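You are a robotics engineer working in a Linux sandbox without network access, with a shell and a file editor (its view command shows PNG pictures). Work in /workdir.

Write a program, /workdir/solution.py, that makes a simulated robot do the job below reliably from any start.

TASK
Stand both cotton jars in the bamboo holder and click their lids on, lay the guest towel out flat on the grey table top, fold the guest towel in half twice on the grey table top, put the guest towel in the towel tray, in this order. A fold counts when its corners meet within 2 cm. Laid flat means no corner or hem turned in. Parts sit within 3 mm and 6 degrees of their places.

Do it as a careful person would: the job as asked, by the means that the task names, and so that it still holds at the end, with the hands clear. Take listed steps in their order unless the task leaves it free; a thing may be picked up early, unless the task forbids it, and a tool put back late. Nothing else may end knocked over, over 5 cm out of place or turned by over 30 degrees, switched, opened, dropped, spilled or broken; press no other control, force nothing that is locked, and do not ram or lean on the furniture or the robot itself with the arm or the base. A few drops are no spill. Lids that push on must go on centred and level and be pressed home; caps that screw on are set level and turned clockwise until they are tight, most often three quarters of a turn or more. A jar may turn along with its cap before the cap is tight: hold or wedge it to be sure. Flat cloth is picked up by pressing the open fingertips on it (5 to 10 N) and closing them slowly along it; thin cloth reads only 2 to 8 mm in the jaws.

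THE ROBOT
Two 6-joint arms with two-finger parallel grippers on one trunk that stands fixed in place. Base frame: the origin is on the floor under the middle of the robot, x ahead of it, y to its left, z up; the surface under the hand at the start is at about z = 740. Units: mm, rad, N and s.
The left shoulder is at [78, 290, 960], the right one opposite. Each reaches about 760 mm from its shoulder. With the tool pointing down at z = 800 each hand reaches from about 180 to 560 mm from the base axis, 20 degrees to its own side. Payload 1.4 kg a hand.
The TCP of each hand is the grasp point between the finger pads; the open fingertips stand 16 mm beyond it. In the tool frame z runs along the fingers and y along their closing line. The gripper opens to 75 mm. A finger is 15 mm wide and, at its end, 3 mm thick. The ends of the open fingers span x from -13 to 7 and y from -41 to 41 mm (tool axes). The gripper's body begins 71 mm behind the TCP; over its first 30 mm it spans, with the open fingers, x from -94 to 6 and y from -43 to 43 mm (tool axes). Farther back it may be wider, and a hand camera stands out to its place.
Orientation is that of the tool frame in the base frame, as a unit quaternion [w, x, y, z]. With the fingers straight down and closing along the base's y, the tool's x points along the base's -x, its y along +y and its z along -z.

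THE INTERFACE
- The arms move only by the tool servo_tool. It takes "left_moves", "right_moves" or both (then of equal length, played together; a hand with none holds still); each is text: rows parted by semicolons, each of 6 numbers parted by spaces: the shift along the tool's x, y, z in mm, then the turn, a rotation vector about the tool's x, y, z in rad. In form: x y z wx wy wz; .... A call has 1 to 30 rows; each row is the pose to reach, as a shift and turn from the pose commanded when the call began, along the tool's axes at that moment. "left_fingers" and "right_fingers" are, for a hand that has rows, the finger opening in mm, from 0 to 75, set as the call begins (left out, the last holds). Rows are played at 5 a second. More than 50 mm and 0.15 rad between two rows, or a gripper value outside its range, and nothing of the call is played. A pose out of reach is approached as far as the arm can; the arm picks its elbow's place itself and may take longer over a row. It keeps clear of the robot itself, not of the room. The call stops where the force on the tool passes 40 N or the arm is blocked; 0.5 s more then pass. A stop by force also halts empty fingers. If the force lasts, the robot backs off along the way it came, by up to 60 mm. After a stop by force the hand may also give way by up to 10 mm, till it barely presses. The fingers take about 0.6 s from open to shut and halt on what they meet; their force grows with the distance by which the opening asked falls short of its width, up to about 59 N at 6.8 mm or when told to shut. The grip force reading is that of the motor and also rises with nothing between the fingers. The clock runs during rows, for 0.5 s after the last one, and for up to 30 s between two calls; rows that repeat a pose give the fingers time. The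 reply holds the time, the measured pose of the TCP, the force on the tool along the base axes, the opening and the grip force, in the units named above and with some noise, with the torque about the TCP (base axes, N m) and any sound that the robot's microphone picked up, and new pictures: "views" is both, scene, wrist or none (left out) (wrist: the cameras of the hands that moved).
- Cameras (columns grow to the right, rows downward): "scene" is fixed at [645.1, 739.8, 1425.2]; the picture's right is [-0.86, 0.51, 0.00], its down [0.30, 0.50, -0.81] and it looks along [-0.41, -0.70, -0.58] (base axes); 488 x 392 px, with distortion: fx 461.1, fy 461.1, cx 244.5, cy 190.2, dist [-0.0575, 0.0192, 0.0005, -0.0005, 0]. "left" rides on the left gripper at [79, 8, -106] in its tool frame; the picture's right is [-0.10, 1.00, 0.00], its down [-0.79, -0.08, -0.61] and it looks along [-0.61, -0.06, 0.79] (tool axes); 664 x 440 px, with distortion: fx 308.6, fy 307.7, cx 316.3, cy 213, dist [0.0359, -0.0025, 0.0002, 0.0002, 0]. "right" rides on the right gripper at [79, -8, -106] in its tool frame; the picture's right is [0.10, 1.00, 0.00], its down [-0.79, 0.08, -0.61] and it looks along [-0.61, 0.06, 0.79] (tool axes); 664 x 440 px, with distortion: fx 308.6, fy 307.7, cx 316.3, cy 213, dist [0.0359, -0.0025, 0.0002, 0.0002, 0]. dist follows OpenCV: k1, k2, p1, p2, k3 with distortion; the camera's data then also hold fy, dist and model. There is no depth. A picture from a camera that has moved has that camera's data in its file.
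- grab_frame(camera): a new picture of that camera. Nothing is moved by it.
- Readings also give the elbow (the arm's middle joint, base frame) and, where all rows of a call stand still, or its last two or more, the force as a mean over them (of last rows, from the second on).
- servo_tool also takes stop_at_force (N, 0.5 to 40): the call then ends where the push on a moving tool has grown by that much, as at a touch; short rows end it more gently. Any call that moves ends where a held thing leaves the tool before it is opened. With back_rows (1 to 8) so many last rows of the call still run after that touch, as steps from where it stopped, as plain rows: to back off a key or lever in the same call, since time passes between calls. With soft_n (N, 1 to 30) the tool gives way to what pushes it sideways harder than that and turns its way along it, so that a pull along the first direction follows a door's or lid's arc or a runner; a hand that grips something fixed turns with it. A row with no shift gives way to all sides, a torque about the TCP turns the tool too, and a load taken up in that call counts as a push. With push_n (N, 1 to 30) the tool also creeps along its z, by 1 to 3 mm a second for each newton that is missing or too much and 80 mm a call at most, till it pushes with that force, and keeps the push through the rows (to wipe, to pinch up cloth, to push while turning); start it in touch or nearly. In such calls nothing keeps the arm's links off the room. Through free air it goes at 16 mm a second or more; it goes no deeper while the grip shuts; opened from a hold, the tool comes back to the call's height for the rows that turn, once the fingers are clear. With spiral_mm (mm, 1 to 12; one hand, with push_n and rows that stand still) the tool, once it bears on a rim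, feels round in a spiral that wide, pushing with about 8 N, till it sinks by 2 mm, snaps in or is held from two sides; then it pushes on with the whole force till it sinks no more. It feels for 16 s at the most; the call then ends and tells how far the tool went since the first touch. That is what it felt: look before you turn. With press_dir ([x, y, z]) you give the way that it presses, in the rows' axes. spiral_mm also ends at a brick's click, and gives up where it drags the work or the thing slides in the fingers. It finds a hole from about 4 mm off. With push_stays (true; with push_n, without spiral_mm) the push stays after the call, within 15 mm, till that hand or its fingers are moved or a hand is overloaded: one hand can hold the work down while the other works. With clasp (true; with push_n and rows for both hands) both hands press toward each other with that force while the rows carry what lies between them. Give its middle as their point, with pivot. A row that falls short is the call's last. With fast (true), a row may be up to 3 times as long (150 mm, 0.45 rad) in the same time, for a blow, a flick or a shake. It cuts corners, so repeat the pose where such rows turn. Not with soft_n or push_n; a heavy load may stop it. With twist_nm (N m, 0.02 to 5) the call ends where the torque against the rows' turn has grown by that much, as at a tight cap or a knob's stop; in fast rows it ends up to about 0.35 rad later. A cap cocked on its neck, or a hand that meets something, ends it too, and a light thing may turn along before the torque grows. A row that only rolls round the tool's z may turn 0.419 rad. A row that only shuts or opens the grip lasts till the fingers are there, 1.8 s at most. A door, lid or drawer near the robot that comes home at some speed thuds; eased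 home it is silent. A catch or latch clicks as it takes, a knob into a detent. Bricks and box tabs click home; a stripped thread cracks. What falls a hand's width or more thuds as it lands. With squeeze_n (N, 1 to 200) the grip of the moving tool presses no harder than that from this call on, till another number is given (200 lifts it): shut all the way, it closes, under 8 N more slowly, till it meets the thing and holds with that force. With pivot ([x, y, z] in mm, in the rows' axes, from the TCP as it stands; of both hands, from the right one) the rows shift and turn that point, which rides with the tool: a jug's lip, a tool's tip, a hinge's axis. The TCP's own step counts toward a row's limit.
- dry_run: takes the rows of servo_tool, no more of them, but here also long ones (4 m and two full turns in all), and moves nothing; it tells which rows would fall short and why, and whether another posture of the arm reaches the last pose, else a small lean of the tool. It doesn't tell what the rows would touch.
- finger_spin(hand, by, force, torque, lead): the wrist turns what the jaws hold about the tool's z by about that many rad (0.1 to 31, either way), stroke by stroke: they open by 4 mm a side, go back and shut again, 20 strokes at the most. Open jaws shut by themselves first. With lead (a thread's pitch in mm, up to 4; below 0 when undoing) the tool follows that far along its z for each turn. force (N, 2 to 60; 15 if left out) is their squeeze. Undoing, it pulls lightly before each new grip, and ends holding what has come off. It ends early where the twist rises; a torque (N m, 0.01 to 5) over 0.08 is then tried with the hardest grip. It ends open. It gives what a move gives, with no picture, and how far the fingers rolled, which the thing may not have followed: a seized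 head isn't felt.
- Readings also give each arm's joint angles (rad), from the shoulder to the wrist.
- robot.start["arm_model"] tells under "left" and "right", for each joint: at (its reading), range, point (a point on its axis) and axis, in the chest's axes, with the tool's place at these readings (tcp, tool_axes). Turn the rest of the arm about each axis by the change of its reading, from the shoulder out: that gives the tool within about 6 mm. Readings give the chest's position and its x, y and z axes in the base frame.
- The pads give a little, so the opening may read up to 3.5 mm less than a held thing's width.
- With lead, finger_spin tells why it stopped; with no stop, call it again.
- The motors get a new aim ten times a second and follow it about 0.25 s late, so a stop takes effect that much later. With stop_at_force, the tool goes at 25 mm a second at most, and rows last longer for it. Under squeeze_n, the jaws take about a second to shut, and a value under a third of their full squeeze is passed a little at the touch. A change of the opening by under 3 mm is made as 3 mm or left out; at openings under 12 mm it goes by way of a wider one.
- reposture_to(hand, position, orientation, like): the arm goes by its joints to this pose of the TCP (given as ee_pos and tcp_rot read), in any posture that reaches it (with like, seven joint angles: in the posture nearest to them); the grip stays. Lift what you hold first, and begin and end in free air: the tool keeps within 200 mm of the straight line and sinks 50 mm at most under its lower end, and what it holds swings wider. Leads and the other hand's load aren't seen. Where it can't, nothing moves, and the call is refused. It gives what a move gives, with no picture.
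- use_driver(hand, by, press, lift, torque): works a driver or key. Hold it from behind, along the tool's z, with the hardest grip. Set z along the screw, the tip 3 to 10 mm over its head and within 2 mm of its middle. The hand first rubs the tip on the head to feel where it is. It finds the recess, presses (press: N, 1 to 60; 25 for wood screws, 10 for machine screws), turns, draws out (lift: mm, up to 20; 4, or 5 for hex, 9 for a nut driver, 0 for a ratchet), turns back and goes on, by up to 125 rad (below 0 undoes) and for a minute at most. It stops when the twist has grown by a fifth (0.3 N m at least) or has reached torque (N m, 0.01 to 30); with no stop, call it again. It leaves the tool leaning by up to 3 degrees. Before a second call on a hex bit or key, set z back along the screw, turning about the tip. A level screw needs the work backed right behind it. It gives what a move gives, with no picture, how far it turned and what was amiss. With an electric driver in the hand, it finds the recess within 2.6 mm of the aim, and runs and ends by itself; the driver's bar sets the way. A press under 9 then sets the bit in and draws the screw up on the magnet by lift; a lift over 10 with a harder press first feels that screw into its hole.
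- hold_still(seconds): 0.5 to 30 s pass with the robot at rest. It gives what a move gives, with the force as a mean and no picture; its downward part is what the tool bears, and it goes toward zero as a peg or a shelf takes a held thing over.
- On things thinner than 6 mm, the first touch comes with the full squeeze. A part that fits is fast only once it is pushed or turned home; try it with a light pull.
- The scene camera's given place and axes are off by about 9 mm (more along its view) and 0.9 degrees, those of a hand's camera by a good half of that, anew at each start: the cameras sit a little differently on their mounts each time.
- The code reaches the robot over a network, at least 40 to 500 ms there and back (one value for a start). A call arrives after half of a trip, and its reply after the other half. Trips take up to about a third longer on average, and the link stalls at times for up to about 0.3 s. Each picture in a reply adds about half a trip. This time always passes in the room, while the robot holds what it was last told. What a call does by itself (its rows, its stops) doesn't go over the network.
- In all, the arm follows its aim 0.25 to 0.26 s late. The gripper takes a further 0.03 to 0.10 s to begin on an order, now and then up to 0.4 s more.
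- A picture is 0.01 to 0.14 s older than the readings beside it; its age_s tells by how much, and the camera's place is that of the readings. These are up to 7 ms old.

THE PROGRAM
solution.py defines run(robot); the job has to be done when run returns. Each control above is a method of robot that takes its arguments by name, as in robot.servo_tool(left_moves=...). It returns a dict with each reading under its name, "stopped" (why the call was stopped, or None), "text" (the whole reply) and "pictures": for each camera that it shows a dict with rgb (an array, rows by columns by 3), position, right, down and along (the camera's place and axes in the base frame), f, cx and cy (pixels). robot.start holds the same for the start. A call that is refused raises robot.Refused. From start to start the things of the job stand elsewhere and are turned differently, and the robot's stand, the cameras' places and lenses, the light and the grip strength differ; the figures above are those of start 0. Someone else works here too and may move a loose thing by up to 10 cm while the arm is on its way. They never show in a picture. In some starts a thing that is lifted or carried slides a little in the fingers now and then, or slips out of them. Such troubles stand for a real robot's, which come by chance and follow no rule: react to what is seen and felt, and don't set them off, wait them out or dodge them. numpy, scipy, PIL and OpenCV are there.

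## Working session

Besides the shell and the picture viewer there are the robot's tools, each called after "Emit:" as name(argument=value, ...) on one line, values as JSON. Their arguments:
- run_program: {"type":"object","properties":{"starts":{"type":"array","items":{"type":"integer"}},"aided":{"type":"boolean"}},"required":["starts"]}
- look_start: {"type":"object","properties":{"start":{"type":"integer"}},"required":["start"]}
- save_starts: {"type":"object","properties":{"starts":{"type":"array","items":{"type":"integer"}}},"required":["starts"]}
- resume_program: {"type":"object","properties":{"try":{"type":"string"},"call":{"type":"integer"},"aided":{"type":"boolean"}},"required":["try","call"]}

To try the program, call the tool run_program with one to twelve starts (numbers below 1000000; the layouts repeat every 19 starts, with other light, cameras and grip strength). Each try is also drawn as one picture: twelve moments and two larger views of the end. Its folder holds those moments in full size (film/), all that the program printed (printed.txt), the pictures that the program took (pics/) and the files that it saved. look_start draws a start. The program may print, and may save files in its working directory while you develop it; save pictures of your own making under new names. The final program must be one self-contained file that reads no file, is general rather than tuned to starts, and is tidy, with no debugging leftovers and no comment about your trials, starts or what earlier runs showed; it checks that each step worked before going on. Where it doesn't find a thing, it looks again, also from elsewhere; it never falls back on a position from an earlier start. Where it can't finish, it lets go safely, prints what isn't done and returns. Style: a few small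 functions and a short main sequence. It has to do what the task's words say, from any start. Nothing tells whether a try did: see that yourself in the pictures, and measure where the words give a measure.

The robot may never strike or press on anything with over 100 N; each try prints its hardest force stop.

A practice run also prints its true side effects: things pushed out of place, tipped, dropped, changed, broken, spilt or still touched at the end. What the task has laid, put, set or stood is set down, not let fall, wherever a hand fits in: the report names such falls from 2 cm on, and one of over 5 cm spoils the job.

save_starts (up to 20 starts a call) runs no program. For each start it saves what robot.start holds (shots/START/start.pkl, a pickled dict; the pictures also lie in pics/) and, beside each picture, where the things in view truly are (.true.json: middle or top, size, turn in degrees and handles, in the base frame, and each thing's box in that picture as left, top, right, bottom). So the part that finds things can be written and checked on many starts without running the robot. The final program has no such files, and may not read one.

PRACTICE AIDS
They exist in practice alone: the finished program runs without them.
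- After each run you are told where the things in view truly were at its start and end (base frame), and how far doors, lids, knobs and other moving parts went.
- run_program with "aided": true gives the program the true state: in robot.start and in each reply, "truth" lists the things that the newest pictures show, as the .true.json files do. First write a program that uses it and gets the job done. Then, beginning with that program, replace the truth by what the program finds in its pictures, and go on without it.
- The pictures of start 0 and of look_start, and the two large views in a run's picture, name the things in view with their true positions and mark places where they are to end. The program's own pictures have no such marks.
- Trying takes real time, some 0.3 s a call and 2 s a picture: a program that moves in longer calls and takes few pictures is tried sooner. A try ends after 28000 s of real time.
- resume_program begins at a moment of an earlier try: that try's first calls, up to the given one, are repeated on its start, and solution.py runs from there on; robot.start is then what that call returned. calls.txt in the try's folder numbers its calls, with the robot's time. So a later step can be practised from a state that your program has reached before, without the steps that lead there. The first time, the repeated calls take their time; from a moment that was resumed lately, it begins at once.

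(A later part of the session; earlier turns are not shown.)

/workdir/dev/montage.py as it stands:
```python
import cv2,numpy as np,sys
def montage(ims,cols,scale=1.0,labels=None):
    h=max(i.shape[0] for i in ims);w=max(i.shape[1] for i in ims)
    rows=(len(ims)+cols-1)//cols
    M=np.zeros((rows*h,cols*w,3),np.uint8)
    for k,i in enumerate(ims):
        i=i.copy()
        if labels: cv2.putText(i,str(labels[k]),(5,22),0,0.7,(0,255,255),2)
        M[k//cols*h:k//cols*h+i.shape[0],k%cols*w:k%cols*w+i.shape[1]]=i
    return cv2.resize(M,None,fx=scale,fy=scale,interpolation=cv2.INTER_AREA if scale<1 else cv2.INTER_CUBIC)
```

```bash
cd /workdir; cat src/p1_geometry.py src/p2_motion.py
```

```text
"""Stand two cotton jars in their holder and lid them; flatten, fold and put away a guest towel.

The arms' readings are centimetres and degrees off, so the program first looks round with the hand
cameras and fits the arms' errors together with the places of the things. All poses after that are
true ones: 4 x 4 matrices in the base frame, in millimetres.
"""
import copy
import itertools
from collections import namedtuple
from contextlib import suppress
from functools import cached_property
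from operator import itemgetter

import cv2
import numpy as np
from scipy.ndimage import gaussian_filter1d, map_coordinates, maximum_filter1d
from scipy.spatial.transform import Rotation

TABLE = 740.0
UP = np.array([0.0, 0.0, 1.0])
by_first = itemgetter(0)


class Failed(Exception):
    """A step could not be done."""


# ---------------------------------------------------------------- geometry

def turn(vector):
    return cv2.Rodrigues(np.asarray(vector, float))[0]


def turn_of(rotation):
    sine = (rotation - rotation.T)[[2, 0, 1], [1, 2, 0]] / 2
    if np.trace(rotation) < 0:
        return Rotation.from_matrix(rotation).as_rotvec()
    return sine / np.sinc(np.arctan2(length(sine), (np.trace(rotation) - 1) / 2) / np.pi)


def about_y(angle):
    return turn([0, angle, 0])


def about_z(angle):
    return turn([0, 0, angle])


def frame(place=(0, 0, 0), rotation=None):
    pose = np.eye(4)
    pose[:3, 3] = place
    if rotation is not None:
        pose[:3, :3] = rotation
    return pose


def nudge(twist):
    return frame(twist[:3], turn(twist[3:]))


def twist_of(pose):
    return np.r_[pose[:3, 3], turn_of(pose[:3, :3])]


def inverse(pose):
    return frame(-pose[:3, 3] @ pose[:3, :3], pose[:3, :3].T)


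def carry(pose, points):
    return np.asarray(points, float) @ pose[:3, :3].T + pose[:3, 3]


def shifted(pose, shift):
    return frame(shift) @ pose


def raised(pose, z):
    return shifted(pose, UP * max(0, z - pose[2, 3]))


def between(first, last, share):
    swing = turn(share * turn_of(first[:3, :3].T @ last[:3, :3]))
    return frame(first[:3, 3] + share * (last[:3, 3] - first[:3, 3]), first[:3, :3] @ swing)


def length(vector):
    return np.sqrt(np.einsum("...i,...i", vector, vector))


def unit(vector):
    return vector / (length(vector)[..., None] + 1e-12)


def heading(vector):
    return np.arctan2(vector[1], vector[0])


def toward(angle):
    return np.array([np.cos(angle), np.sin(angle)])


def left_of(vector):
    return np.stack([-vector[..., 1], vector[..., 0]], -1)


def at_height(place, z):
    return np.array([place[0], place[1], z])


def off_segment(points, first, last):
    share = np.clip((points - first) @ (last - first) / (length(last - first) ** 2 + 1e-9), 0, 1)
    return length(points - first - share[..., None] * (last - first))


# ---------------------------------------------------------------- the arms' geometry

DOWN = np.diag([-1.0, 1.0, -1.0])
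LOWEST = np.array([-2.583, -1.536, 0.5, -1.536, 0.035, -2.059])
HIGHEST = np.array([3.019, 2.059, 3.054, 1.536, 3.107, 2.059])
UPPER_ARM, FOREARM, WRIST_DROP = 264.0, np.array([245.0, 0, 60]), 74.0
WRIST_TO_TCP = np.array([44.0, 0, 166.3])
# The arm's errors: six joint offsets, the shift and lean of its foot, the give of four joints.
USUAL_ERRORS = np.r_[np.zeros(10), -0.012, 0, 1e-3, 1.8e-3, 5.5e-3, 0.03]
ERROR_SPREAD = np.r_[0.02, 0.02, 0.02, 0.06, 0.04, 0.06, 12, 7, 6, 0.004, 0.008, 0.002, 5e-4, 1e-3, 2e-3, 0.016]
STIFFNESS = np.array([420.0, 420.0, 280.0, 24.0, 24.0, 24.0])
CAMERA_MOUNT = {"left": frame([79.5, 7.9, -105.7], turn([-0.496, -0.548, 1.602])),
                "right": frame([79.5, -7.9, -105.7], turn([-0.533, -0.484, 1.416]))}


def aimed(bearing, tilt=0.0, spin=0.0):
    """The tool pointing down, leaned out along a bearing by tilt and rolled about its axis by spin."""
    return about_z(bearing) @ about_y(-tilt) @ about_z(spin) @ DOWN


class Arm:
    """One arm: its chain of joints, its fitted errors and its camera's mount."""

    def __init__(self, name):
        self.name = name
        self.side = 1.0 if name == "left" else -1.0
        self.foot = np.array([60.0, 300.0 * self.side, 960.0])
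        self.errors = USUAL_ERRORS.copy()
        self.mount = CAMERA_MOUNT[name]
        self.white = self.reading = self.joints = self.opening = self.force = self.held = self.order = None
        self.calls = 0

    def chain(self, joints):
        """The tool's pose and the places of shoulder, elbow and the two wrist joints, as built."""
        rotation = about_z(-self.side * joints[0])
        places = [self.foot + rotation[:, 0] * 20]
        links = (UP * UPPER_ARM, FOREARM, -UP * WRIST_DROP)
        for angle, link in zip(joints[1:4] - [0, np.pi / 2, np.pi / 2], links):
            rotation = rotation @ about_y(angle)
            places.append(places[-1] + rotation @ link)
        rotation = rotation @ turn([self.side * (joints[4] - np.pi / 2), 0, 0])
        rotation = rotation @ about_z(self.side * joints[5]) @ DOWN
        return frame(places[-1] + rotation @ WRIST_TO_TCP, rotation), np.array(places)

    def solve(self, pose):
        """The joint angles of a pose as built; one out of reach gives a straight elbow."""
        wrist = carry(pose, -WRIST_TO_TCP) - self.foot
        bearing = heading(wrist)
        m = about_z(-bearing) @ pose[:3, :3] @ DOWN
        pitch, sway = np.arctan2(m[0, 2], m[2, 2]), np.arcsin(np.clip(-m[1, 2], -1, 1))
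        out = length(wrist[:2]) - 20 + WRIST_DROP * np.sin(pitch)
        up = wrist[2] + WRIST_DROP * np.cos(pitch)
        fore = length(FOREARM)
        bend = np.arccos(np.clip((out**2 + up**2 - UPPER_ARM**2 - fore**2) / (2 * UPPER_ARM * fore), -1, 1))
        shoulder = np.arctan2(out, up) - np.arctan2(fore * np.sin(bend), UPPER_ARM + fore * np.cos(bend))
        elbow = bend + np.arctan2(FOREARM[2], FOREARM[0])
        return np.array([-self.side * bearing, shoulder, elbow, pitch + np.pi - shoulder - elbow,
                         np.pi / 2 + self.side * sway, self.side * np.arctan2(m[1, 0], m[1, 1])])

    def load(self, joints):
        """The torque of the arm's own weight on its second to fifth joint, in N m."""
        tool, places = self.chain(joints)
        middles = np.vstack([(places[:3] + places[1:]) / 2, places[3] + tool[:3, :3] @ [5, 0, 57]])
        weights = np.array([12.8, 9.8, 4.4, 11.3]) / 1000
        moments = np.array([weights[k:] @ (middles[k:, :2] - places[k, :2]) for k in range(4)])
        out = toward(-self.side * joints[0])
        return np.r_[moments[:3] @ out, self.side * np.cos(joints[1:4].sum()) * moments[3] @ left_of(out)]

    def truly(self, joints, errors=None, load=None):
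        """Where the tool truly is when the motors read these angles."""
        errors = self.errors if errors is None else errors
        give = np.r_[0, errors[12:] * (self.load(joints) if load is None else load), 0]
        stand = frame(self.foot) @ nudge(errors[6:12]) @ frame(-self.foot)
        return stand @ self.chain(joints + errors[:6] + give)[0]

    def to_joints(self, pose):
        """The motor angles that put the tool truly at a pose."""
        stand = frame(self.foot) @ nudge(self.errors[6:12]) @ frame(-self.foot)
        joints = self.solve(inverse(stand) @ pose) - self.errors[:6]
        return joints - np.r_[0, self.errors[12:] * self.load(joints), 0]

    def slack(self, pose):
        """How far, in rad, the joints stay from their ends, and the elbow from straight; below zero: out of reach."""
        joints = self.to_joints(pose)
        return min(((joints - LOWEST) * [1, 1, 0.5, 1, 1, 1]).min(), (HIGHEST - joints).min())

    def pressing(self, pose, force):
        """The pose to aim at so that the soft joints push straight down with a force, the tool resting at a pose."""
        joints = self.to_joints(pose)
        levers = self.chain(joints)[0][2, 3] - np.array([self.chain(joints + step)[0][2, 3] for step in np.eye(6) / 1000])
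        return self.truly(joints + force * levers / STIFFNESS)

    def swing(self, first, last):
        """Poses from one to another with the joints turning evenly, no lower than a straight line."""
        start, end = self.to_joints(first), self.to_joints(last)
        count = rows_between(first, last, ROW_SHIFT)
        path = [self.truly(start + (end - start) * (k + 1) / count) for k in range(count)]
        heights = np.linspace(first[2, 3], last[2, 3], count + 1)[1:]
        return [raised(pose, z) for pose, z in zip(path[:-1], heights)] + [last]

    def bearing(self, place):
        return heading(np.asarray(place)[:2] - self.foot[:2])

    def distance(self, place):
        return length(np.asarray(place)[:2] - self.foot[:2])

    def polar(self, inward, distance, z, tilt=0.0, spin=0.0):
        """A pose by its bearing toward the robot's middle and its distance from the arm's foot."""
        bearing = -self.side * inward
        place = at_height(self.foot[:2] + distance * toward(bearing), z)
        return frame(place, aimed(bearing, tilt, -self.side * spin))

    def body(self, pose=None):
        """Points along the arm and its hand, at a pose or as they stand."""
        tool, places = self.chain(self.joints if pose is None else self.to_joints(pose))
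        line = np.vstack([places, carry(tool, [[-44, 0, -100], [0, 0, -30], [0, 0, -100], [79, 0, -106]])])
        return np.linspace(line[:-1], line[1:], 6).reshape(-1, 3)

    @property
    def pose(self):
        return self.truly(self.joints)

    @property
    def place(self):
        return self.pose[:3, 3]

    @property
    def aim(self):
        """The pose that the arm was last told to take."""
        return self.truly(self.solve(self.order))

    def built(self, pose):
        """What the arm reads when it truly is at a pose."""
        return self.chain(self.to_joints(pose))[0]


# ---------------------------------------------------------------- moving

ROW_SHIFT, ROW_TURN = 45.0, 0.13


def rows_between(first, last, step):
    shift = length(last[:3, 3] - first[:3, 3])
    swing = length(turn_of(first[:3, :3].T @ last[:3, :3]))
    return int(np.ceil(max(1, shift / step, swing / ROW_TURN)))


class Rig:
    """The robot, commanded in true poses."""

    def __init__(self, robot):
        self.robot, self.heard, self.stopped = robot, "", False
        self.arms = (Arm("left"), Arm("right"))
        self.note(robot.start)
        for arm in self.arms:
            arm.order = arm.reading

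    def other(self, arm):
        return self.arms[arm is self.arms[0]]

    def note(self, reply):
        self.reply = reply
        self.heard += str(reply.get("heard", ""))
        for arm in self.arms:
            w, x, y, z = reply[arm.name + "_tcp_rot"]
            arm.reading = frame(reply[arm.name + "_ee_pos"], Rotation.from_quat([x, y, z, w]).as_matrix())
            arm.joints = arm.solve(arm.reading)
            arm.opening = reply[arm.name + "_opening"]
            arm.force = np.array(reply[arm.name + "_ft_force"])

    def send(self, rows, fingers=None, touching=False, **options):
        """Play {arm: [pose from the last order, ...]} in one call; tell whether it stopped early."""
        for arm, poses in rows.items():
            options[arm.name + "_moves"] = "; ".join(" ".join("%.4f" % v for v in twist_of(p)) for p in poses)
            if fingers is not None:
                options[arm.name + "_fingers"] = fingers
        self.note(self.robot.servo_tool(**options))
        self.stopped = bool(self.reply["stopped"]) or any("out of reach" in key for key in self.reply)
        for arm, poses in rows.items():
            # The standing order is not told: after a stop or a push it is the reading, and near it in free air.
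            arm.calls = 1 if self.stopped or "push_n" in options else min(arm.calls + 1, 6)
            arm.order = between(arm.reading, arm.order @ poses[-1], 1 if touching and arm.calls > 1 else 1 - 1 / arm.calls)
        return self.stopped

    def play(self, steps, views=None, **options):
        """Play {arm: [pose, ...]}, a row for each pose."""
        count = len(next(iter(steps.values())))
        for begin in range(0, count, 30):
            if views and begin + 30 >= count:
                options["views"] = views
            if self.send({arm: [inverse(arm.order) @ arm.built(pose) for pose in poses[begin:begin + 30]]
                          for arm, poses in steps.items()}, **options):
                break
        return self.stopped

    def move(self, ways, step=ROW_SHIFT, rest=0, **options):
        """Move in straight lines through {arm: [pose, ...]}, both arms in time, and rest so many rows."""
        steps = {arm: [arm.aim] for arm in ways}
        for index in range(max(len(way) for way in ways.values())):
            goals = {arm: way[min(index, len(way) - 1)] for arm, way in ways.items()}
            count = max(rows_between(steps[arm][-1], goal, step) for arm, goal in goals.items())
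            for arm, goal in goals.items():
                steps[arm] += [between(steps[arm][-1], goal, (k + 1) / count) for k in range(count)]
        return self.play({arm: poses[1:] + poses[-1:] * rest for arm, poses in steps.items()}, **options)

    def stay(self, arms, rows, **options):
        return self.send({arm: [np.eye(4)] * rows for arm in arms}, **options)

    def press(self, arm, force):
        """Push straight down from where the tool rests, slowly up to a force, and ease off again."""
        shares = np.r_[np.linspace(0.1, 1, 10), 1, 1, 0.7, 0.4, 0.15, 0]
        return self.play({arm: [arm.pressing(arm.pose, force * share) for share in shares]})

    def views(self, *arms):
        """Pictures from some hands, once they have come to rest."""
        for _ in range(4):
            before = [arm.place for arm in arms]
            self.stay(arms, 1, views="wrist")
            if max(length(arm.place - place) for arm, place in zip(arms, before)) < 2.5:
                break
        return [View(arm, self.reply["pictures"][arm.name], self.other(arm).body()) for arm in arms]
```

```bash
cd /workdir; cat src/p4_scene.py
```

```text
# ---------------------------------------------------------------- the things on the table

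class Thing:
    """A thing of some kind; its pose has the origin in the middle of its foot. Its seat is its pocket's number."""

    def __init__(self, kind, pose, seat=None):
        self.kind, self.pose, self.seat = kind, pose, seat

    @property
    def place(self):
        return self.pose[:3, 3]

    @property
    def body(self):
        return carry(self.pose, drum(JAR_RADIUS + 2, (0, KINDS[self.kind].height)))


Sighting = namedtuple("Sighting", "arm joints thing fit")
SIGHTING_NOISE = np.array([0.4, 0.4, 0.4, 0.0015, 0.0015, 0.0015])


def adjust(arms, sightings, rounds=8):
    """Fit the arms' errors and the things' places to all sightings; tell each sighting's misfit."""
    things = list(dict.fromkeys(s.thing for s in sightings))
    postures = {id(s.joints): (s.arm, s.joints, s.arm.load(s.joints)) for s in sightings}
    whiten = np.array([np.linalg.inv(np.linalg.cholesky(np.eye(6) + s.fit.gain * SIGHTING_NOISE**2 @ s.fit.gain.T))
                       for s in sightings])
    count = len(USUAL_ERRORS)
    scale = np.r_[ERROR_SPREAD, 100, 100, 1]
    columns = np.array([np.r_[count * arms.index(s.arm) + np.arange(count),
                              2 * count + 3 * things.index(s.thing) + np.arange(3)] for s in sightings])

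    def slide(step):
        return nudge([step[0], step[1], 0, 0, 0, step[2]])

    def misfits(change):
        cameras = {key: inverse(arm.truly(joints, arm.errors + change[:count], load) @ arm.mount)
                   for key, (arm, joints, load) in postures.items()}
        moved = slide(change[count:])
        twists = [twist_of(inverse(s.fit.seen) @ cameras[id(s.joints)] @ s.thing.pose @ moved) for s in sightings]
        raw = [s.fit.gain @ twist - s.fit.offset for s, twist in zip(sightings, twists)]
        return np.einsum("nij,nj->ni", whiten, raw)

    for _ in range(rounds):
        misfit = misfits(0 * scale)
        slopes = np.stack([(misfits(1e-4 * change) - misfit) / 1e-4 for change in np.diag(scale)], -1)
        weight = 1 / np.hypot(1, length(misfit) / max(4, 2 * np.median(length(misfit))))
        design = np.zeros((len(sightings), 6, 2 * count + 3 * len(things)))
        np.put_along_axis(design, columns[:, None].repeat(6, 1), slopes * weight[:, None, None], 2)
        design = design.reshape(-1, design.shape[2])
        drift = np.r_[np.ravel([(arm.errors - USUAL_ERRORS) / ERROR_SPREAD for arm in arms]), [0] * 3 * len(things)]
        step = -np.linalg.solve(design.T @ design + np.eye(len(drift)),
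                                design.T @ (misfit * weight[:, None]).ravel() + drift)
        for arm, change in zip(arms, step[:2 * count].reshape(2, -1)):
            arm.errors = arm.errors + change * ERROR_SPREAD
        for thing, change in zip(things, step[2 * count:].reshape(-1, 3)):
            thing.pose = thing.pose @ slide(change * scale[count:] * [1, 1, len(KINDS[thing.kind].size) - 1])
    return length(misfits(0 * scale))


def convincing(found, shown=0.6, matched=0.6):
    return found is not None and found.shown >= shown and found.matched >= matched


def first_sightings(views, kind):
    """Sightings of a thing that there is one of, each view on its own, before the arms are fitted."""
    finds = []
    for view in views:
        score, pose = spot([view], kind, view.arm.foot, 800)[0]
        found = fit(view, kind, pose, 10, ROUGHLY) if score > 0.45 else None
        if convincing(found):
            finds.append((view, pose, found))
    if not finds:
        return []
    middle = min((pose for _, pose, _ in finds), key=lambda p: sum(length(p - q)[:2].sum() for _, q, _ in finds))
    thing, sightings = Thing(kind, middle), []
    for view, pose, found in finds:
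        if pose[:3, 0] @ middle[:3, 0] < 0:
            found = fit(view, kind, pose @ frame(rotation=about_z(np.pi)), 10, ROUGHLY)
        if found and length(pose[:2, 3] - middle[:2, 3]) < 130 and abs(pose[:3, 0] @ middle[:3, 0]) > 0.9:
            sightings.append(Sighting(view.arm, view.joints, thing, found))
    return sightings


# Where the hands look from at first: degrees inward, distance, height, degrees of tilt and of spin.
SURVEY = [(-70, 200, 985, -5, 0), (-30, 190, 975, -10, 0), (-15, 330, 1120, 35, 100), (0, 190, 975, -10, 0),
          (10, 330, 990, 5, 0), (15, 300, 920, 10, 35), (25, 330, 1120, 35, -100), (38, 330, 1000, 5, 0),
          (48, 210, 975, -10, 0)]
NEEDED = {"table": 1, "holder": 1, "tray": 1, "lid": 2, "green jar": 1, "white jar": 1}
PLATFORM, PLATFORM_HALF = np.array([50, 0, 828]), np.array([118, 437, 33])
PLATFORM_POINTS = PLATFORM + PLATFORM_HALF * list(itertools.product(np.linspace(-1, 1, 17), np.linspace(-1, 1, 60), (-1, 1)))


def hand_points(opening):
    """Points on the fingers, the gripper's body and the camera, in the tool's frame."""
    finger = np.vstack([FINGER, [[-20, 45, -12], [6, 62, -72], [-45, 55, -72]]]) - [0, (75 - opening) / 2, 0]
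    finger = np.vstack([finger, (finger + np.roll(finger, 1, 0)) / 2])
    body = np.array(list(itertools.product((-94, -60, -27, 6), (-43, 0, 43), (-71, -105, -150))))
    camera = np.array(list(itertools.product((40, 65, 93), (-22, 22), (-96, -125))))
    return np.vstack([finger, finger * [1, -1, 1], body, camera])


class Scene:
    """What is known of the things on the table, and moves that keep clear of them."""

    def __init__(self, rig):
        self.rig, self.things, self.sightings, self.barred = rig, [], [], []

    def all(self, *kinds):
        return [thing for thing in self.things if thing.kind in kinds]

    def one(self, kind):
        return self.all(kind)[0]

    def inside_table(self, places):
        return -outside("table", carry(inverse(self.one("table").pose), np.insert(places[..., :2], 2, 0, -1)))

    def stand_gap(self, points):
        """The least distance of some points from the robot's platform and from the feet of its arms."""
        gaps = [(abs(points - PLATFORM) - PLATFORM_HALF).max(1)]
        gaps += [np.maximum(length((points - arm.foot)[:, :2]) - 66, abs(points[:, 2] - 930) - 80) for arm in self.rig.arms]
        return np.min(gaps)

    def gap(self, points, ignore=()):
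        """The least distance of some points from the things and from the robot's stand."""
        gaps = [self.stand_gap(points)]
        for thing in self.things:
            if thing.kind != "table" and thing not in ignore:
                local = carry(inverse(thing.pose), points)
                gaps.append(np.maximum(outside(thing.kind, local), local[:, 2] - KINDS[thing.kind].height).min())
        return min(gaps)

    def room(self, arm, pose, opening=None, ignore=()):
        """The least distance of a hand, and of what it holds, from anything.

        The robot keeps its own distance from its stand, and goes by its readings for that.
        """
        points = hand_points(arm.opening if opening is None else opening)
        as_read = self.stand_gap(carry(arm.built(pose), points)) - 2
        if arm.held:
            points = np.vstack([points, carry(arm.held.pose, drum(JAR_RADIUS, (0, 20))[::4])])
        points = carry(pose, points)
        return min(as_read, self.gap(points, ignore), points[:, 2].min() - TABLE)

    def way(self, arm, goal, room=12):
        """The lowest way to a pose that has room, or else the one with most room: up, across and down."""
        start, best = arm.aim, (-np.inf, None)
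        room = min(room, max(12, min(self.room(arm, start), self.room(arm, goal)) - 5))
        for level in np.arange(min(start[2, 3], goal[2, 3]), max(start[2, 3], goal[2, 3], 980) + 12, 12):
            across = [raised(start, level)] + arm.swing(raised(start, level), raised(goal, level))
            halves = [between(a, b, 0.5) for a, b in zip(across, across[1:])]
            least = min(min(self.room(arm, pose), 1000 * arm.slack(pose)) for pose in across[1:-1] + halves)
            if least >= room:
                return across + [goal]
            best = max(best, (least, across), key=by_first)
        return best[1] + [goal]

    def go(self, goals, room=12, **options):
        return self.rig.move({arm: self.way(arm, goal, room) for arm, goal in goals.items()}, **options)

    def look(self, goals, room=40, **options):
        self.go(goals, room, rest=1, **options)
        return self.rig.views(*goals)

    def park(self, *arms):
        goals = {arm: arm.polar(-0.3, 240, 980) for arm in arms}
        goals = {arm: goal for arm, goal in goals.items() if length(arm.place - goal[:3, 3]) > 30}
        if goals:
            self.go(goals, room=40)

    def viewpoint(self, arm, place, distance, swerve=0.0):
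        """The steepest pose from which a hand's camera sees a place well clear of the fingers."""
        ahead = arm.mount[:3, 3] + distance * np.array([-0.29, 0, 0.957])
        for tilt, closer in itertools.product(np.radians(np.arange(-15, 55, 5)), (1, 0.87)):
            rotation = aimed(arm.bearing(place) + swerve, tilt)
            pose = frame(place - rotation @ (ahead * [1, 1, closer]), rotation)
            if arm.slack(pose) > 0.06 and self.room(arm, pose, 75) > 25 and pose[2, 3] > TABLE + 125:
                return pose
        return None

    def view_of(self, arm, place, distance, swerve=0.0):
        """A list with one hand's view of a place, the other being parked; it is empty if that is out of reach."""
        pose = self.viewpoint(arm, place, distance, swerve)
        if pose is None:
            return []
        self.park(self.rig.other(arm))
        return self.look({arm: pose})

    def bare(self, view, thing):
        """A view without what may hide a thing: the jars in the holder, or the robot's platform."""
        if thing.kind == "holder":
            return view.without([jar.body for jar in self.all(*JARS)])
        return view.without([PLATFORM_POINTS]) if thing.kind in LOOSE else view

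    def sight(self, views, reach):
        """Fit each thing in each view, from where it is thought to be."""
        sightings = []
        for view, thing in itertools.product(views, [thing for thing in self.all(*NEEDED) if thing.seat is None]):
            found = fit(self.bare(view, thing), thing.kind, thing.pose, reach, ROUGHLY)
            if convincing(found, 0.45 if len(KINDS[thing.kind].size) == 1 else 0.05, 0.5):
                sightings.append(Sighting(view.arm, view.joints, thing, found))
        return sightings

    def discover(self, views, kind):
        """Add the things of a kind that are still missing and that the views bear out."""
        for score, pose in spot(views, kind, (350, 0), 720, count=5):
            thing = Thing(kind, pose)
            if len(self.all(kind)) == NEEDED[kind] or score < (0.2 if kind == "table" else 0.4):
                break
            if kind == "table" or (self.inside_table(thing.place) > 0 and self.gap(thing.place[None], self.all("towel")) > 10
                                   and any(convincing(fit(v, kind, pose, 6, ROUGHLY), 0.35) for v in views)):
                self.things.append(thing)

    def missing(self):
        return [kind for kind, count in NEEDED.items() if len(self.all(kind)) < count]

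    def learn(self, views, reach):
        """Look for what is missing, and fit arms and things to the views anew."""
        for kind in self.missing():
            self.discover(views, kind)
        self.sightings = self.sight(views, reach)
        adjust(self.rig.arms, self.sightings, 5)

    def least_seen(self, views):
        """The place on the table, within an arm's reach, of which the views show least."""
        grid = Grid((350, 0), 720, 20)
        seen = np.max([view.from_above(view.clear, grid, TABLE + 50)[1] for view in views], 0)
        near = np.min([length(grid.places - arm.foot[:2]) for arm in self.rig.arms], 0) < 700
        lack = cv2.blur(near * (self.inside_table(grid.places) > 20) * np.maximum(0, 0.6 - seen), (7, 7))
        return at_height(grid.places[np.unravel_index(lack.argmax(), lack.shape)], TABLE + 30)

    def survey(self):
        """Look round and find the things; each arm sees holder and tray if it can, which ties the two together."""
        arms, views = self.rig.arms, []
        for posts in zip(SURVEY[::-1], SURVEY):
            views += self.look({arm: arm.polar(np.radians(p[0]), p[1], p[2], *np.radians(p[3:]))
                                for arm, p in zip(arms, posts)})
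        for arm in arms:
            pictures = [view.picture for view in views if view.arm is arm]
            arm.white = table_white(pictures)
            fit_mount(arm, pictures)
        seen = self.calibrate(views)
        for arm, thing in itertools.product(arms, self.all("holder", "tray")):
            if seen.count((arm, thing.kind)) < 2:
                views += self.view_of(arm, thing.place, 400)
        self.calibrate(views)
        for _ in range(6):
            if self.missing():
                place = self.least_seen(views)
                views += self.view_of(min(arms, key=lambda arm: arm.distance(place)), place, 380)
                self.learn(views, 5)
        if self.missing():
            raise Failed("found no " + " and no ".join(self.missing()))

    def calibrate(self, views):
        """Fit arms and things to some views, from coarse to fine; tell which arm has seen which landmark well."""
        arms, self.things = self.rig.arms, []
        for arm in arms:
            arm.errors = USUAL_ERRORS.copy()
        rough = first_sightings(views, "holder") + first_sightings(views, "tray")
        if rough:
            adjust(arms, rough)
        self.discover(views, "table")
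        if not self.things:
            raise Failed("found no table")
        for reach in (20, 12):
            adjust(arms, rough + self.sight(views, reach), 5)
        for reach in (8, 4):
            self.learn(views, reach)
        grid = Grid((350, 0), 500, 10)
        heap = cv2.blur(evidence(views, "teal", grid, TABLE + 15), (17, 17)) - length(grid.places) / 2000
        self.things.append(Thing("towel", frame(at_height(grid.places.reshape(-1, 2)[heap.argmax()], TABLE))))
        return [(sighting.arm, sighting.thing.kind) for sighting in rough]

    def moved(self, thing, pose):
        """Note a thing's new pose, with what stands on it; the sightings made so far keep the old ones."""
        change = pose @ inverse(thing.pose)
        riders = [other for other in self.things if other.place[2] > thing.place[2] + 1
                  and outside(thing.kind, carry(inverse(thing.pose), other.place)) < 0]
        for one in [thing] + riders:
            before = copy.copy(one)
            self.sightings = [s._replace(thing=before) if s.thing is one else s for s in self.sightings]
            one.pose = change @ one.pose

    def footings(self, view, thing):
        """The poses that look like a thing's own from a view: a loose one may have dropped onto the holder or a jar."""
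        if thing.kind not in LOOSE or thing.seat is not None:
            return [thing.pose]
        holder, ray = self.one("holder"), thing.place + UP * KINDS[thing.kind].height / 2 - view.camera[:3, 3]
        sunk = POCKET_FLOOR + (JAR_HEIGHT - LID_PLUG) * (thing.kind == "lid")
        poses = [shifted(thing.pose, ray * (TABLE + z - thing.place[2]) / ray[2]) for z in (0, HOLDER_TOP, sunk)]
        on_top, in_seat = (carry(inverse(holder.pose), pose[:3, 3]) for pose in poses[1:])
        borne = [True, outside("holder", on_top) < 8, length(abs(in_seat[:2]) - [POCKET_SPACING, 0]) < 10]
        return list(itertools.compress(poses, borne))

    def measure(self, view, thing, shown=0.2):
        """A thing's pose as one view shows it, if it is about where it was."""
        bare, best = self.bare(view, thing), (0, None)
        for guess in self.footings(view, thing):
            found = fit(bare, thing.kind, guess, 8)
            if convincing(found, shown, {"white jar": 0.38, "green jar": 0.45}.get(thing.kind, 0.6)):
                pose = view.camera @ found.seen
                yaw = heading(pose[:, 0]) * (len(KINDS[thing.kind].size) - 1)
                best = max(best, (found.matched, frame(at_height(pose[:2, 3], guess[2, 3]), about_z(yaw))), key=by_first)
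        return best[1]

    def refind(self, view, thing, near=None):
        """Measure a thing anew, also if someone has moved it; tell how far off it was (None: not found)."""
        before = thing.place
        pose = self.measure(view, thing)
        if pose is None:
            others = [other.place for other in self.all(thing.kind) if other is not thing]
            for score, guess in spot([view], thing.kind, before if near is None else near, 150, before[2], count=2):
                if pose is None and score > 0.3 and all(length(guess[:2, 3] - p[:2]) > 25 for p in others):
                    if guess[:3, 0] @ thing.pose[:3, 0] < 0:
                        guess = guess @ frame(rotation=about_z(np.pi))
                    pose = self.measure(view, Thing(thing.kind, guess, thing.seat), 0.4)
        if pose is None:
            return None
        if length(twist_of(inverse(thing.pose) @ pose) * [1, 1, 1, 0, 0, 80 * (thing.kind == "holder")]) > 4:
            self.moved(thing, pose)
        self.sightings += self.sight([view], 5)
        adjust(self.rig.arms, self.sightings, 2)
        pose = self.measure(view, thing)
        thing.pose = thing.pose if pose is None else pose
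        return length(thing.place - before)

    def search(self, thing, also=()):
        """Look for a thing from above, where it was and at other places, from one side after the other."""
        for swerve, place in itertools.product((0, 0.7, -0.7), [thing.place, *also]):
            place = at_height(place, thing.place[2] + KINDS[thing.kind].height / 2)
            arms = sorted(self.rig.arms, key=lambda arm: (arm.held is not None, arm.distance(place)))
            for view in self.view_of(arms[0], place, 360, swerve) or self.view_of(arms[1], place, 360, swerve):
                if self.refind(view, thing, place) is not None:
                    return view
        raise Failed("the %s is not to be found" % thing.kind)
```

```bash
cd /workdir; cat dev/forces.py; cat dev/lg.py | head -60; ls runs | tail -30
```

```text
import sys,pickle,numpy as np
np.set_printoptions(precision=1,suppress=True,linewidth=200)
L=pickle.load(open('/workdir/runs/%s/log.pkl'%sys.argv[1],'rb'))
for i in range(int(sys.argv[2]),int(sys.argv[3])+1):
    n,k,r=L[i]
    print(i,{a:(b.count(';')+1 if 'moves' in a else b) for a,b in k.items()},r.get('stopped') and r['stopped'][:150])
    for h in('left','right'):
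        if h+'_moves' in k:print('    ',h,r[h+'_ee_pos'],r[h+'_ft_force'],r[h+'_opening'],[x for x in r if 'stopped in' in x or 'reach' in x])
import pickle,glob,os,cv2,numpy as np,sys
sys.path.insert(0,'/workdir/dev')
from montage import montage
def link(folder):
    """names the picture files in a log"""
    f=folder+'/log.pkl';L=pickle.load(open(f,'rb'));todo=[p for _,_,r in L for p in (r.get('pictures') or {}).values() if 'file' not in p]
    if todo:
        S={int(cv2.imread(g)[::7,::7].sum()):os.path.basename(g) for g in glob.glob(folder+'/pics/*.png')}
        for p in todo: p['file']=S.get(p['sum'])
        pickle.dump(L,open(f,'wb'))
    return L
def rgb(folder,p): return cv2.imread(folder+'/pics/'+p['file'])[...,::-1].copy()
if __name__=='__main__':
    cols=int(sys.argv[1]);sc=float(sys.argv[2]);ims=[];lab=[]
    for a in sys.argv[3:]:
        run,idx=a.split('=',1);F='/workdir/runs/'+run;L=link(F)
        P=[(i,c,p) for i,(_,_,r) in enumerate(L) for c,p in (r.get('pictures') or {}).items()]
        for i,c,p in P:
            if eval(idx or '1'): ims.append(rgb(F,p)[...,::-1]);lab.append('%s:%d%s'%(run.split('start')[-1],i,c[0]))
    cv2.imwrite('/workdir/tmp/v.png',montage(ims,cols,sc,lab))
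064_start28
065_start28
066_start28
067_start28
068_start28
069_start28
070_start28
071_start28
072_start28
073_start28
074_start40
074_start42
074_start43
074_start44
074_start46
074_start47
074_start49
074_start53
074_start54
074_start55
074_start57
074_start58
075_start28
076_start28
077_start28
078_start28
079_start28
080_start28
081_start28
082_start28
```

```bash
cd /workdir; cat src/p5_jars.py
```

```text
# ---------------------------------------------------------------- jars and lids

SQUEEZE = 40
EASY_REACH = 655
LONG_SLIDE = 12
TILTS = np.radians([0, 10, -10, 20, -20, 30, -30, 38, -40, 45, 50, 55, 60])
# For picking up and for letting go: the jaws' opening; and the width that they then hold.
Jaws = namedtuple("Jaws", "taking leaving width")
JAWS = {"lid": Jaws(46, 34, 16), "green jar": Jaws(75, 66, 49), "white jar": Jaws(75, 66, 49)}
Plan = namedtuple("Plan", "cost thing arm tilt take_yaw put_yaw", defaults=[None] * 5)
IN_HAND = np.array([2.0, 2.0, 3.0, 0.015, 0.015, 0.3])


class Lost(Failed):
    """A thing is not where it was thought to be; the arguments are the thing and other places to try."""


def hand_on(kind, place, yaw, tilt):
    """The tool's pose when it holds a jar by its wall, or a lid by its knob, that stands at a place."""
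    rotation = aimed(yaw, tilt)
    if kind == "lid":
        height, pad = LID_TOP + 1.5 + 7 * np.cos(tilt) + 6 * abs(np.sin(tilt)), [0, 0, 9]
    else:
        height, pad = 40 + 8 * abs(np.sin(tilt)), [-3, 0, 3]
    return frame(place + UP * height - rotation @ pad, rotation)


def backed(pose, distance):
    return pose @ frame([0, 0, -distance])


def best_yaw(scene, arm, thing, place, tilt, opening):
    """The cost and heading of the best way to hold a thing at a place with some tilt."""
    best = (np.inf, 0.0)
    touching = [t for t in scene.things if t is thing or t.kind == "towel" or length(t.place[:2] - place[:2]) < 10]
    free = copy.copy(arm)
    free.held = None
    for swerve in sorted(np.radians(np.arange(-90, 91, 15)), key=abs):
        yaw = arm.bearing(place) + swerve
        pose = hand_on(thing.kind, place, yaw, tilt)
        slack = min(arm.slack(p) for p in (pose, backed(pose, 85), shifted(pose, 40 * UP)))
        barred = any(length(twist_of(inverse(pose) @ other) * np.repeat([1, 100], 3)) < 30 for other in scene.barred)
        if slack < 0.03 or abs(swerve) > best[0] or barred:
            continue
        room = min(scene.room(free, backed(pose, back), opening, touching) for back in (0, 45, 95))
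        if room > 3:
            best = min(best, (abs(swerve) + 0.15 * max(0, 14 - room) + 6 * max(0, 0.25 - slack), yaw))
    return best


def plan_carry(scene, thing, source, target):
    """The easiest way to carry a thing from one place to another in one grip; endless cost if none."""
    jaws, best = JAWS[thing.kind], Plan(np.inf)
    for arm, tilt in itertools.product(scene.rig.arms, TILTS):
        lean = 2 * abs(tilt) + 10 * max(0, tilt - 0.8) * (thing.kind == "lid")
        if lean < best.cost and max(arm.distance(source), arm.distance(target)) < 740:
            put_cost, put_yaw = best_yaw(scene, arm, thing, target, tilt, jaws.leaving)
            if put_cost < best.cost:
                take_cost, take_yaw = best_yaw(scene, arm, thing, source, tilt, jaws.taking)
                best = min(best, Plan(lean + take_cost + put_cost, thing, arm, tilt, take_yaw, put_yaw), key=by_first)
    return best


def free_places(scene, near, count):
    """Places on the table, within easy reach and with room round them, the nearest first."""
    places = [at_height(p, TABLE) for p in Grid(near, 420, 60).places.reshape(-1, 2)]
    places = [p for p in places if 260 < min(arm.distance(p) for arm in scene.rig.arms) < 560
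              and scene.inside_table(p) > 60 and min(scene.gap(p[None]), p[0] - 190) > 65]
    return sorted(places, key=lambda p: length(p[:2] - near[:2]))[:count]


def plan_relay(scene, thing, target):
    """A free place from which a thing is easily brought to its target: the cost in all, and the plan to get there."""
    best = (np.inf, None, None)
    for place in free_places(scene, (thing.place + target) / 2, 20):
        onward = plan_carry(scene, thing, place, target).cost
        if onward < best[0]:
            plan = plan_carry(scene, thing, thing.place, place)
            best = min(best, (onward + plan.cost, place, plan), key=by_first)
    return best


def holding(arm):
    return -5 < arm.opening - JAWS[arm.held.kind].width < 3


def take(scene, plan):
    """Close in on a thing, looking at it twice on the way, and grip it."""
    rig, arm, thing, jaws = scene.rig, plan.arm, plan.thing, JAWS[plan.thing.kind]
    scene.park(rig.other(arm))

    def grip(back):
        return backed(hand_on(thing.kind, thing.place, plan.take_yaw, plan.tilt), back)

    view = scene.look({arm: grip(95)}, fingers=75)[0]
    off = scene.refind(view, thing)
    DBG("take", thing.kind, off, thing.place)
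    if off is None or off > 15:
        raise Lost(thing)
    rig.move({arm: [grip(50)]}, step=20, fingers=max(60, jaws.taking))
    off = scene.refind(rig.views(arm)[0], thing)
    DBG("take", thing.kind, off, thing.place)
    if off is not None and off <= 10:
        rig.move({arm: [grip(back) for back in (30, 20, 12, 8, 4, 2, 0)]}, 10, fingers=jaws.taking)
    if length(arm.place - grip(0)[:3, 3]) > 8:
        scene.barred += [grip(0)] * rig.stopped
        rig.move({arm: [backed(arm.pose, 45)]})
        raise Lost(thing)
    DBG("at grip", twist_of(inverse(grip(0)) @ arm.pose)[:3])
    arm.held = Thing(thing.kind, inverse(arm.pose) @ thing.pose)
    arm.held.pose[1, 3] = 0
    rig.stay([arm], 6, fingers=0, squeeze_n=SQUEEZE)
    scene.moved(thing, thing.pose)
    scene.things.remove(thing)


def let_go(scene, arm, thing, place):
    """Open the fingers, rise clear and draw back; the thing is thought to stand at a place then."""
    scene.rig.stay([arm], 4, fingers=JAWS[thing.kind].leaving)
    arm.held, thing.pose = None, frame(place)
    scene.things.append(thing)
    scene.rig.move({arm: [shifted(backed(arm.pose, back), up * UP) for back, up in ((0, 5), (0, 10), (5, 12), (80, 12))]}, 20)


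def check_grip(scene, plan):
    """If the thing has left the fingers, it is somewhere on the way here."""
    if not holding(plan.arm):
        DBG("DROPPED", plan.arm.opening, NEWS())
        here, source = plan.arm.place, plan.thing.place
        let_go(scene, plan.arm, plan.thing, at_height(here, TABLE))
        raise Lost(plan.thing, source, (here + source) / 2)


def see_held(view):
    """Measure how far the held thing has slid in the fingers; a jar's outline tells only of a long slide."""
    arm, held = view.arm, view.arm.held
    slides = [(0, 0, 0), (5, 0, 0), (10, 0, 0)]
    if held.kind != "lid":
        slides = itertools.product(range(0, 45, 7), (0, 10), (0, 0.2, -0.2))
    best = (0.4, held.pose)
    for down, aside, swing in slides:
        guess = nudge([aside, 0, 0, 0, swing, 0]) @ held.pose @ frame(-down * UP)
        found = fit(view, held.kind, arm.pose @ guess, 8, IN_HAND)
        if convincing(found, 0.25, 0):
            pose = arm.mount @ found.seen
            best = max(best, (found.matched + 0.1 * (length(pose[:3, 3] - held.place) < 10), pose), key=by_first)
    slid = length(best[1][:3, 3] - held.place)
    DBG("held", held.kind, (best[1] - held.pose)[:3, 3], 57 * twist_of(inverse(held.pose) @ best[1])[3:], "%.2f" % best[0])
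    if held.kind == "lid" or slid > LONG_SLIDE:
        held.pose = best[1]
    return slid


def upright_at(arm, place, yaw):
    """The tool's pose that stands what it holds upright at a place."""
    tool = inverse(arm.held.pose)
    return frame(place, about_z(yaw - heading(tool[:, 1]) + np.pi / 2)) @ tool


def foot(arm):
    return (arm.pose @ arm.held.pose)[:3, 3]


def hover(scene, plan, place):
    """Carry the held thing close to a place; give the view from there, less that thing, and how far it has slid."""
    arm = plan.arm
    goal = upright_at(arm, place, plan.put_yaw)
    poses = [shifted(backed(goal, back), up * UP) for back, up in ((65, 0), (50, 22), (30, 40), (0, 50))]
    check_grip(scene, plan)
    scene.park(scene.rig.other(arm))
    for _ in range(2):
        stopped = scene.go({arm: next((p for p in poses if scene.room(arm, p) > 10), poses[-1])}, step=23, rest=1)
        check_grip(scene, plan)
        if not stopped:
            break
    view = scene.rig.views(arm)[0]
    slid = see_held(view)
    return view.without([Thing(arm.held.kind, arm.pose @ arm.held.pose).body]), slid


def lower(scene, plan, place, depth):
    """Lower the held thing into a hole of some depth, feeling round if it meets the rim; tell whether it is in."""
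    rig, arm = scene.rig, plan.arm
    over = upright_at(arm, place + (depth + 7) * UP, plan.put_yaw)
    rig.move({arm: [raised(over, (arm.place[2] + over[2, 3]) / 2), over]}, step=5, stop_at_force=18)
    for force in (14, 22):
        check_grip(scene, plan)
        rig.move({arm: [upright_at(arm, place - (2 if depth else 12) * UP, plan.put_yaw)]}, step=3, stop_at_force=force)
        DBG("down", rig.stopped, foot(arm) - place, arm.force)
        if foot(arm)[2] - place[2] < (4 if depth else 8):
            return True
        if see_held(rig.views(arm)[0]) > LONG_SLIDE:
            return False
        if depth:
            rig.stay([arm], 4, push_n=10, spiral_mm=5, press_dir=(-UP @ arm.pose[:3, :3]).round(4).tolist())
            DBG("spiral", foot(arm) - place, arm.force, NEWS())
    return foot(arm)[2] - place[2] < 4


def click(rig, arm):
    """Press the held lid down, harder the second time, till it is heard to snap home."""
    for force in (25, 32):
        if "snap" not in rig.heard:
            rig.press(arm, force)
            DBG("click", force, foot(arm), arm.force, NEWS())
    return "snap" in rig.heard


def pockets(scene):
    return carry(scene.one("holder").pose, [[x, 0, POCKET_FLOOR] for x in (-POCKET_SPACING, POCKET_SPACING)])


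def reach_to(scene, place):
    return min(arm.distance(place) for arm in scene.rig.arms)


def seated(scene, kinds, index):
    return [thing for thing in scene.all(*kinds) if thing.seat == index]


def seat(scene, kind, index):
    """What a jar or lid is to stand on at one of the pockets, where exactly, and how deep it sinks in."""
    if kind != "lid":
        return scene.one("holder"), pockets(scene)[index], HOLDER_TOP - POCKET_FLOOR
    jar = seated(scene, JARS, index)[0]
    return jar, jar.place + UP * (JAR_HEIGHT - LID_PLUG), LID_PLUG


def bring_home(scene, plan, index):
    """Bring the held thing into its seat, measuring that on the way; tell whether it got there."""
    rig, arm, thing, holder, searched = scene.rig, plan.arm, plan.thing, scene.one("holder"), False
    for _ in range(5):
        support, place, _ = seat(scene, thing.kind, index)
        cost, yaw = best_yaw(scene, arm, thing, place, plan.tilt, JAWS[thing.kind].leaving)
        if cost == np.inf:
            break
        plan, before = plan._replace(put_yaw=yaw), support.pose
        view, slid = hover(scene, plan, place)
        if slid > LONG_SLIDE:
            break
        off = scene.refind(view, support)
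        DBG("support", support.kind, off, support.place)
        if not searched and (off is None or off > 10 and support is not holder):
            support.pose, searched = before, True
            scene.search(holder)
        elif off is None or off <= 10:
            rig.heard, searched = "", False
            done = lower(scene, plan, *seat(scene, thing.kind, index)[1:]) and (thing.kind != "lid" or click(rig, arm))
            scene.moved(holder, holder.pose)
            if done:
                return True
            rig.move({arm: [shifted(arm.pose, 25 * UP)]}, step=10)
    return False


def put_aside(scene, plan, places):
    """Set the held thing down on the table, at the first of some places that the hand gets to."""
    for place in places:
        cost, yaw = best_yaw(scene, plan.arm, plan.thing, place, plan.tilt, JAWS[plan.thing.kind].leaving)
        if cost < np.inf:
            plan = plan._replace(put_yaw=yaw)
            hover(scene, plan, place)
            if not lower(scene, plan, place, 0):
                lower(scene, plan, place, 0)
            return let_go(scene, plan.arm, plan.thing, place)
    raise Failed("there is no place to put the %s down" % plan.thing.kind)


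def draw_holder(scene, arm):
    """If a pocket is beyond easy reach, draw the holder nearer by the jar that a hand holds in it."""
    holder, far = scene.one("holder"), max(pockets(scene), key=lambda p: reach_to(scene, p))
    if reach_to(scene, far) <= EASY_REACH + 10:
        return
    outline = carry(holder.pose, np.vstack([ring(36, 0, x) for x in (-50, 0, 50)]))
    pulls = [at_height(-toward(one.bearing(far) + aside) * (one.distance(far) - EASY_REACH) / np.cos(aside), 0)
             for one in scene.rig.arms for aside in (0, 0.35, -0.35, 0.7, -0.7)]
    pulls = [pull for pull in pulls if arm.slack(shifted(arm.pose, pull)) > 0] or [np.zeros(3)]
    others = scene.all("towel", "holder") + [jar for jar in scene.all(*JARS) if jar.seat is not None]
    pull = max(pulls, key=lambda pull: min(25, scene.gap(outline + pull, others)) - 0.1 * length(pull))
    DBG("pull", pull)
    scene.rig.move({arm: [shifted(arm.pose, pull + 2 * UP)]}, step=6)
    scene.moved(holder, shifted(holder.pose, pull))


def fill_pocket(scene, kinds, empty):
    """Carry the handiest loose jar or lid to an empty seat, or else to a place from which that is easier."""
    index = next((k for k in empty if reach_to(scene, pockets(scene)[k]) < EASY_REACH + 40), empty[-1])
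    place = seat(scene, kinds[0], index)[1]
    loose = seated(scene, kinds, None)
    loose = [thing for thing in loose if thing.place[2] > TABLE + 1] or loose
    plan = min((plan_carry(scene, thing, thing.place, place) for thing in loose), key=by_first)
    if plan.cost > 3:
        cost, aside, relay = min((plan_relay(scene, thing, place) for thing in loose), key=by_first)
        if cost < plan.cost:
            DBG("RELAY", relay.thing.kind, relay.arm.name, np.degrees(relay[3:]), aside)
            take(scene, relay)
            return put_aside(scene, relay, [aside] + free_places(scene, aside, 20))
    if plan.cost == np.inf:
        raise Failed("no hand can bring a %s to the holder" % loose[0].kind)
    DBG("PLAN", plan.thing.kind, plan.arm.name, np.degrees(plan[3:]), plan.cost)
    take(scene, plan)
    home = bring_home(scene, plan, index)
    if home and kinds == JARS:
        draw_holder(scene, plan.arm)
        if index != empty[0]:
            scene.rig.move({plan.arm: [shifted(plan.arm.pose, 30 * UP)]}, step=8)
            index = next((k for k in empty if bring_home(scene, plan, k)), None)
    if not home or index is None:
        return put_aside(scene, plan, free_places(scene, plan.thing.place, 40))
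    let_go(scene, plan.arm, plan.thing, seat(scene, plan.thing.kind, index)[1])
    plan.thing.seat = index
    confirm(scene, plan.arm, plan.thing)


def confirm(scene, arm, thing):
    """See that a jar or lid sits in its seat; if not, it counts as loose again."""
    view, holder = scene.rig.views(arm)[0], scene.one("holder")
    DBG("holder", scene.refind(view, holder))
    for again in (False, True):
        if again:
            view = scene.search(holder)
        pose = scene.measure(view, thing)
        DBG("confirm", pose is not None and pose[:3, 3] - thing.place)
        if pose is not None and length(pose[:3, 3] - thing.place) < 6:
            return
    thing.pose, thing.seat = frame(at_height(thing.place, TABLE)), None
    raise Lost(thing)


def fill_holder(scene, kinds):
    """Give each pocket its jar, or each jar its lid, the farther one first."""
    for _ in range(12):
        empty = [k for k in (0, 1) if not seated(scene, kinds, k)]
        if not empty:
            return
        try:
            fill_pocket(scene, kinds, sorted(empty, key=lambda k: -reach_to(scene, pockets(scene)[k])))
        except Lost as lost:
            DBG("lost")
            scene.search(lost.args[0], lost.args[1:])
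    raise Failed("a %s would not go into its place" % kinds[0])
```

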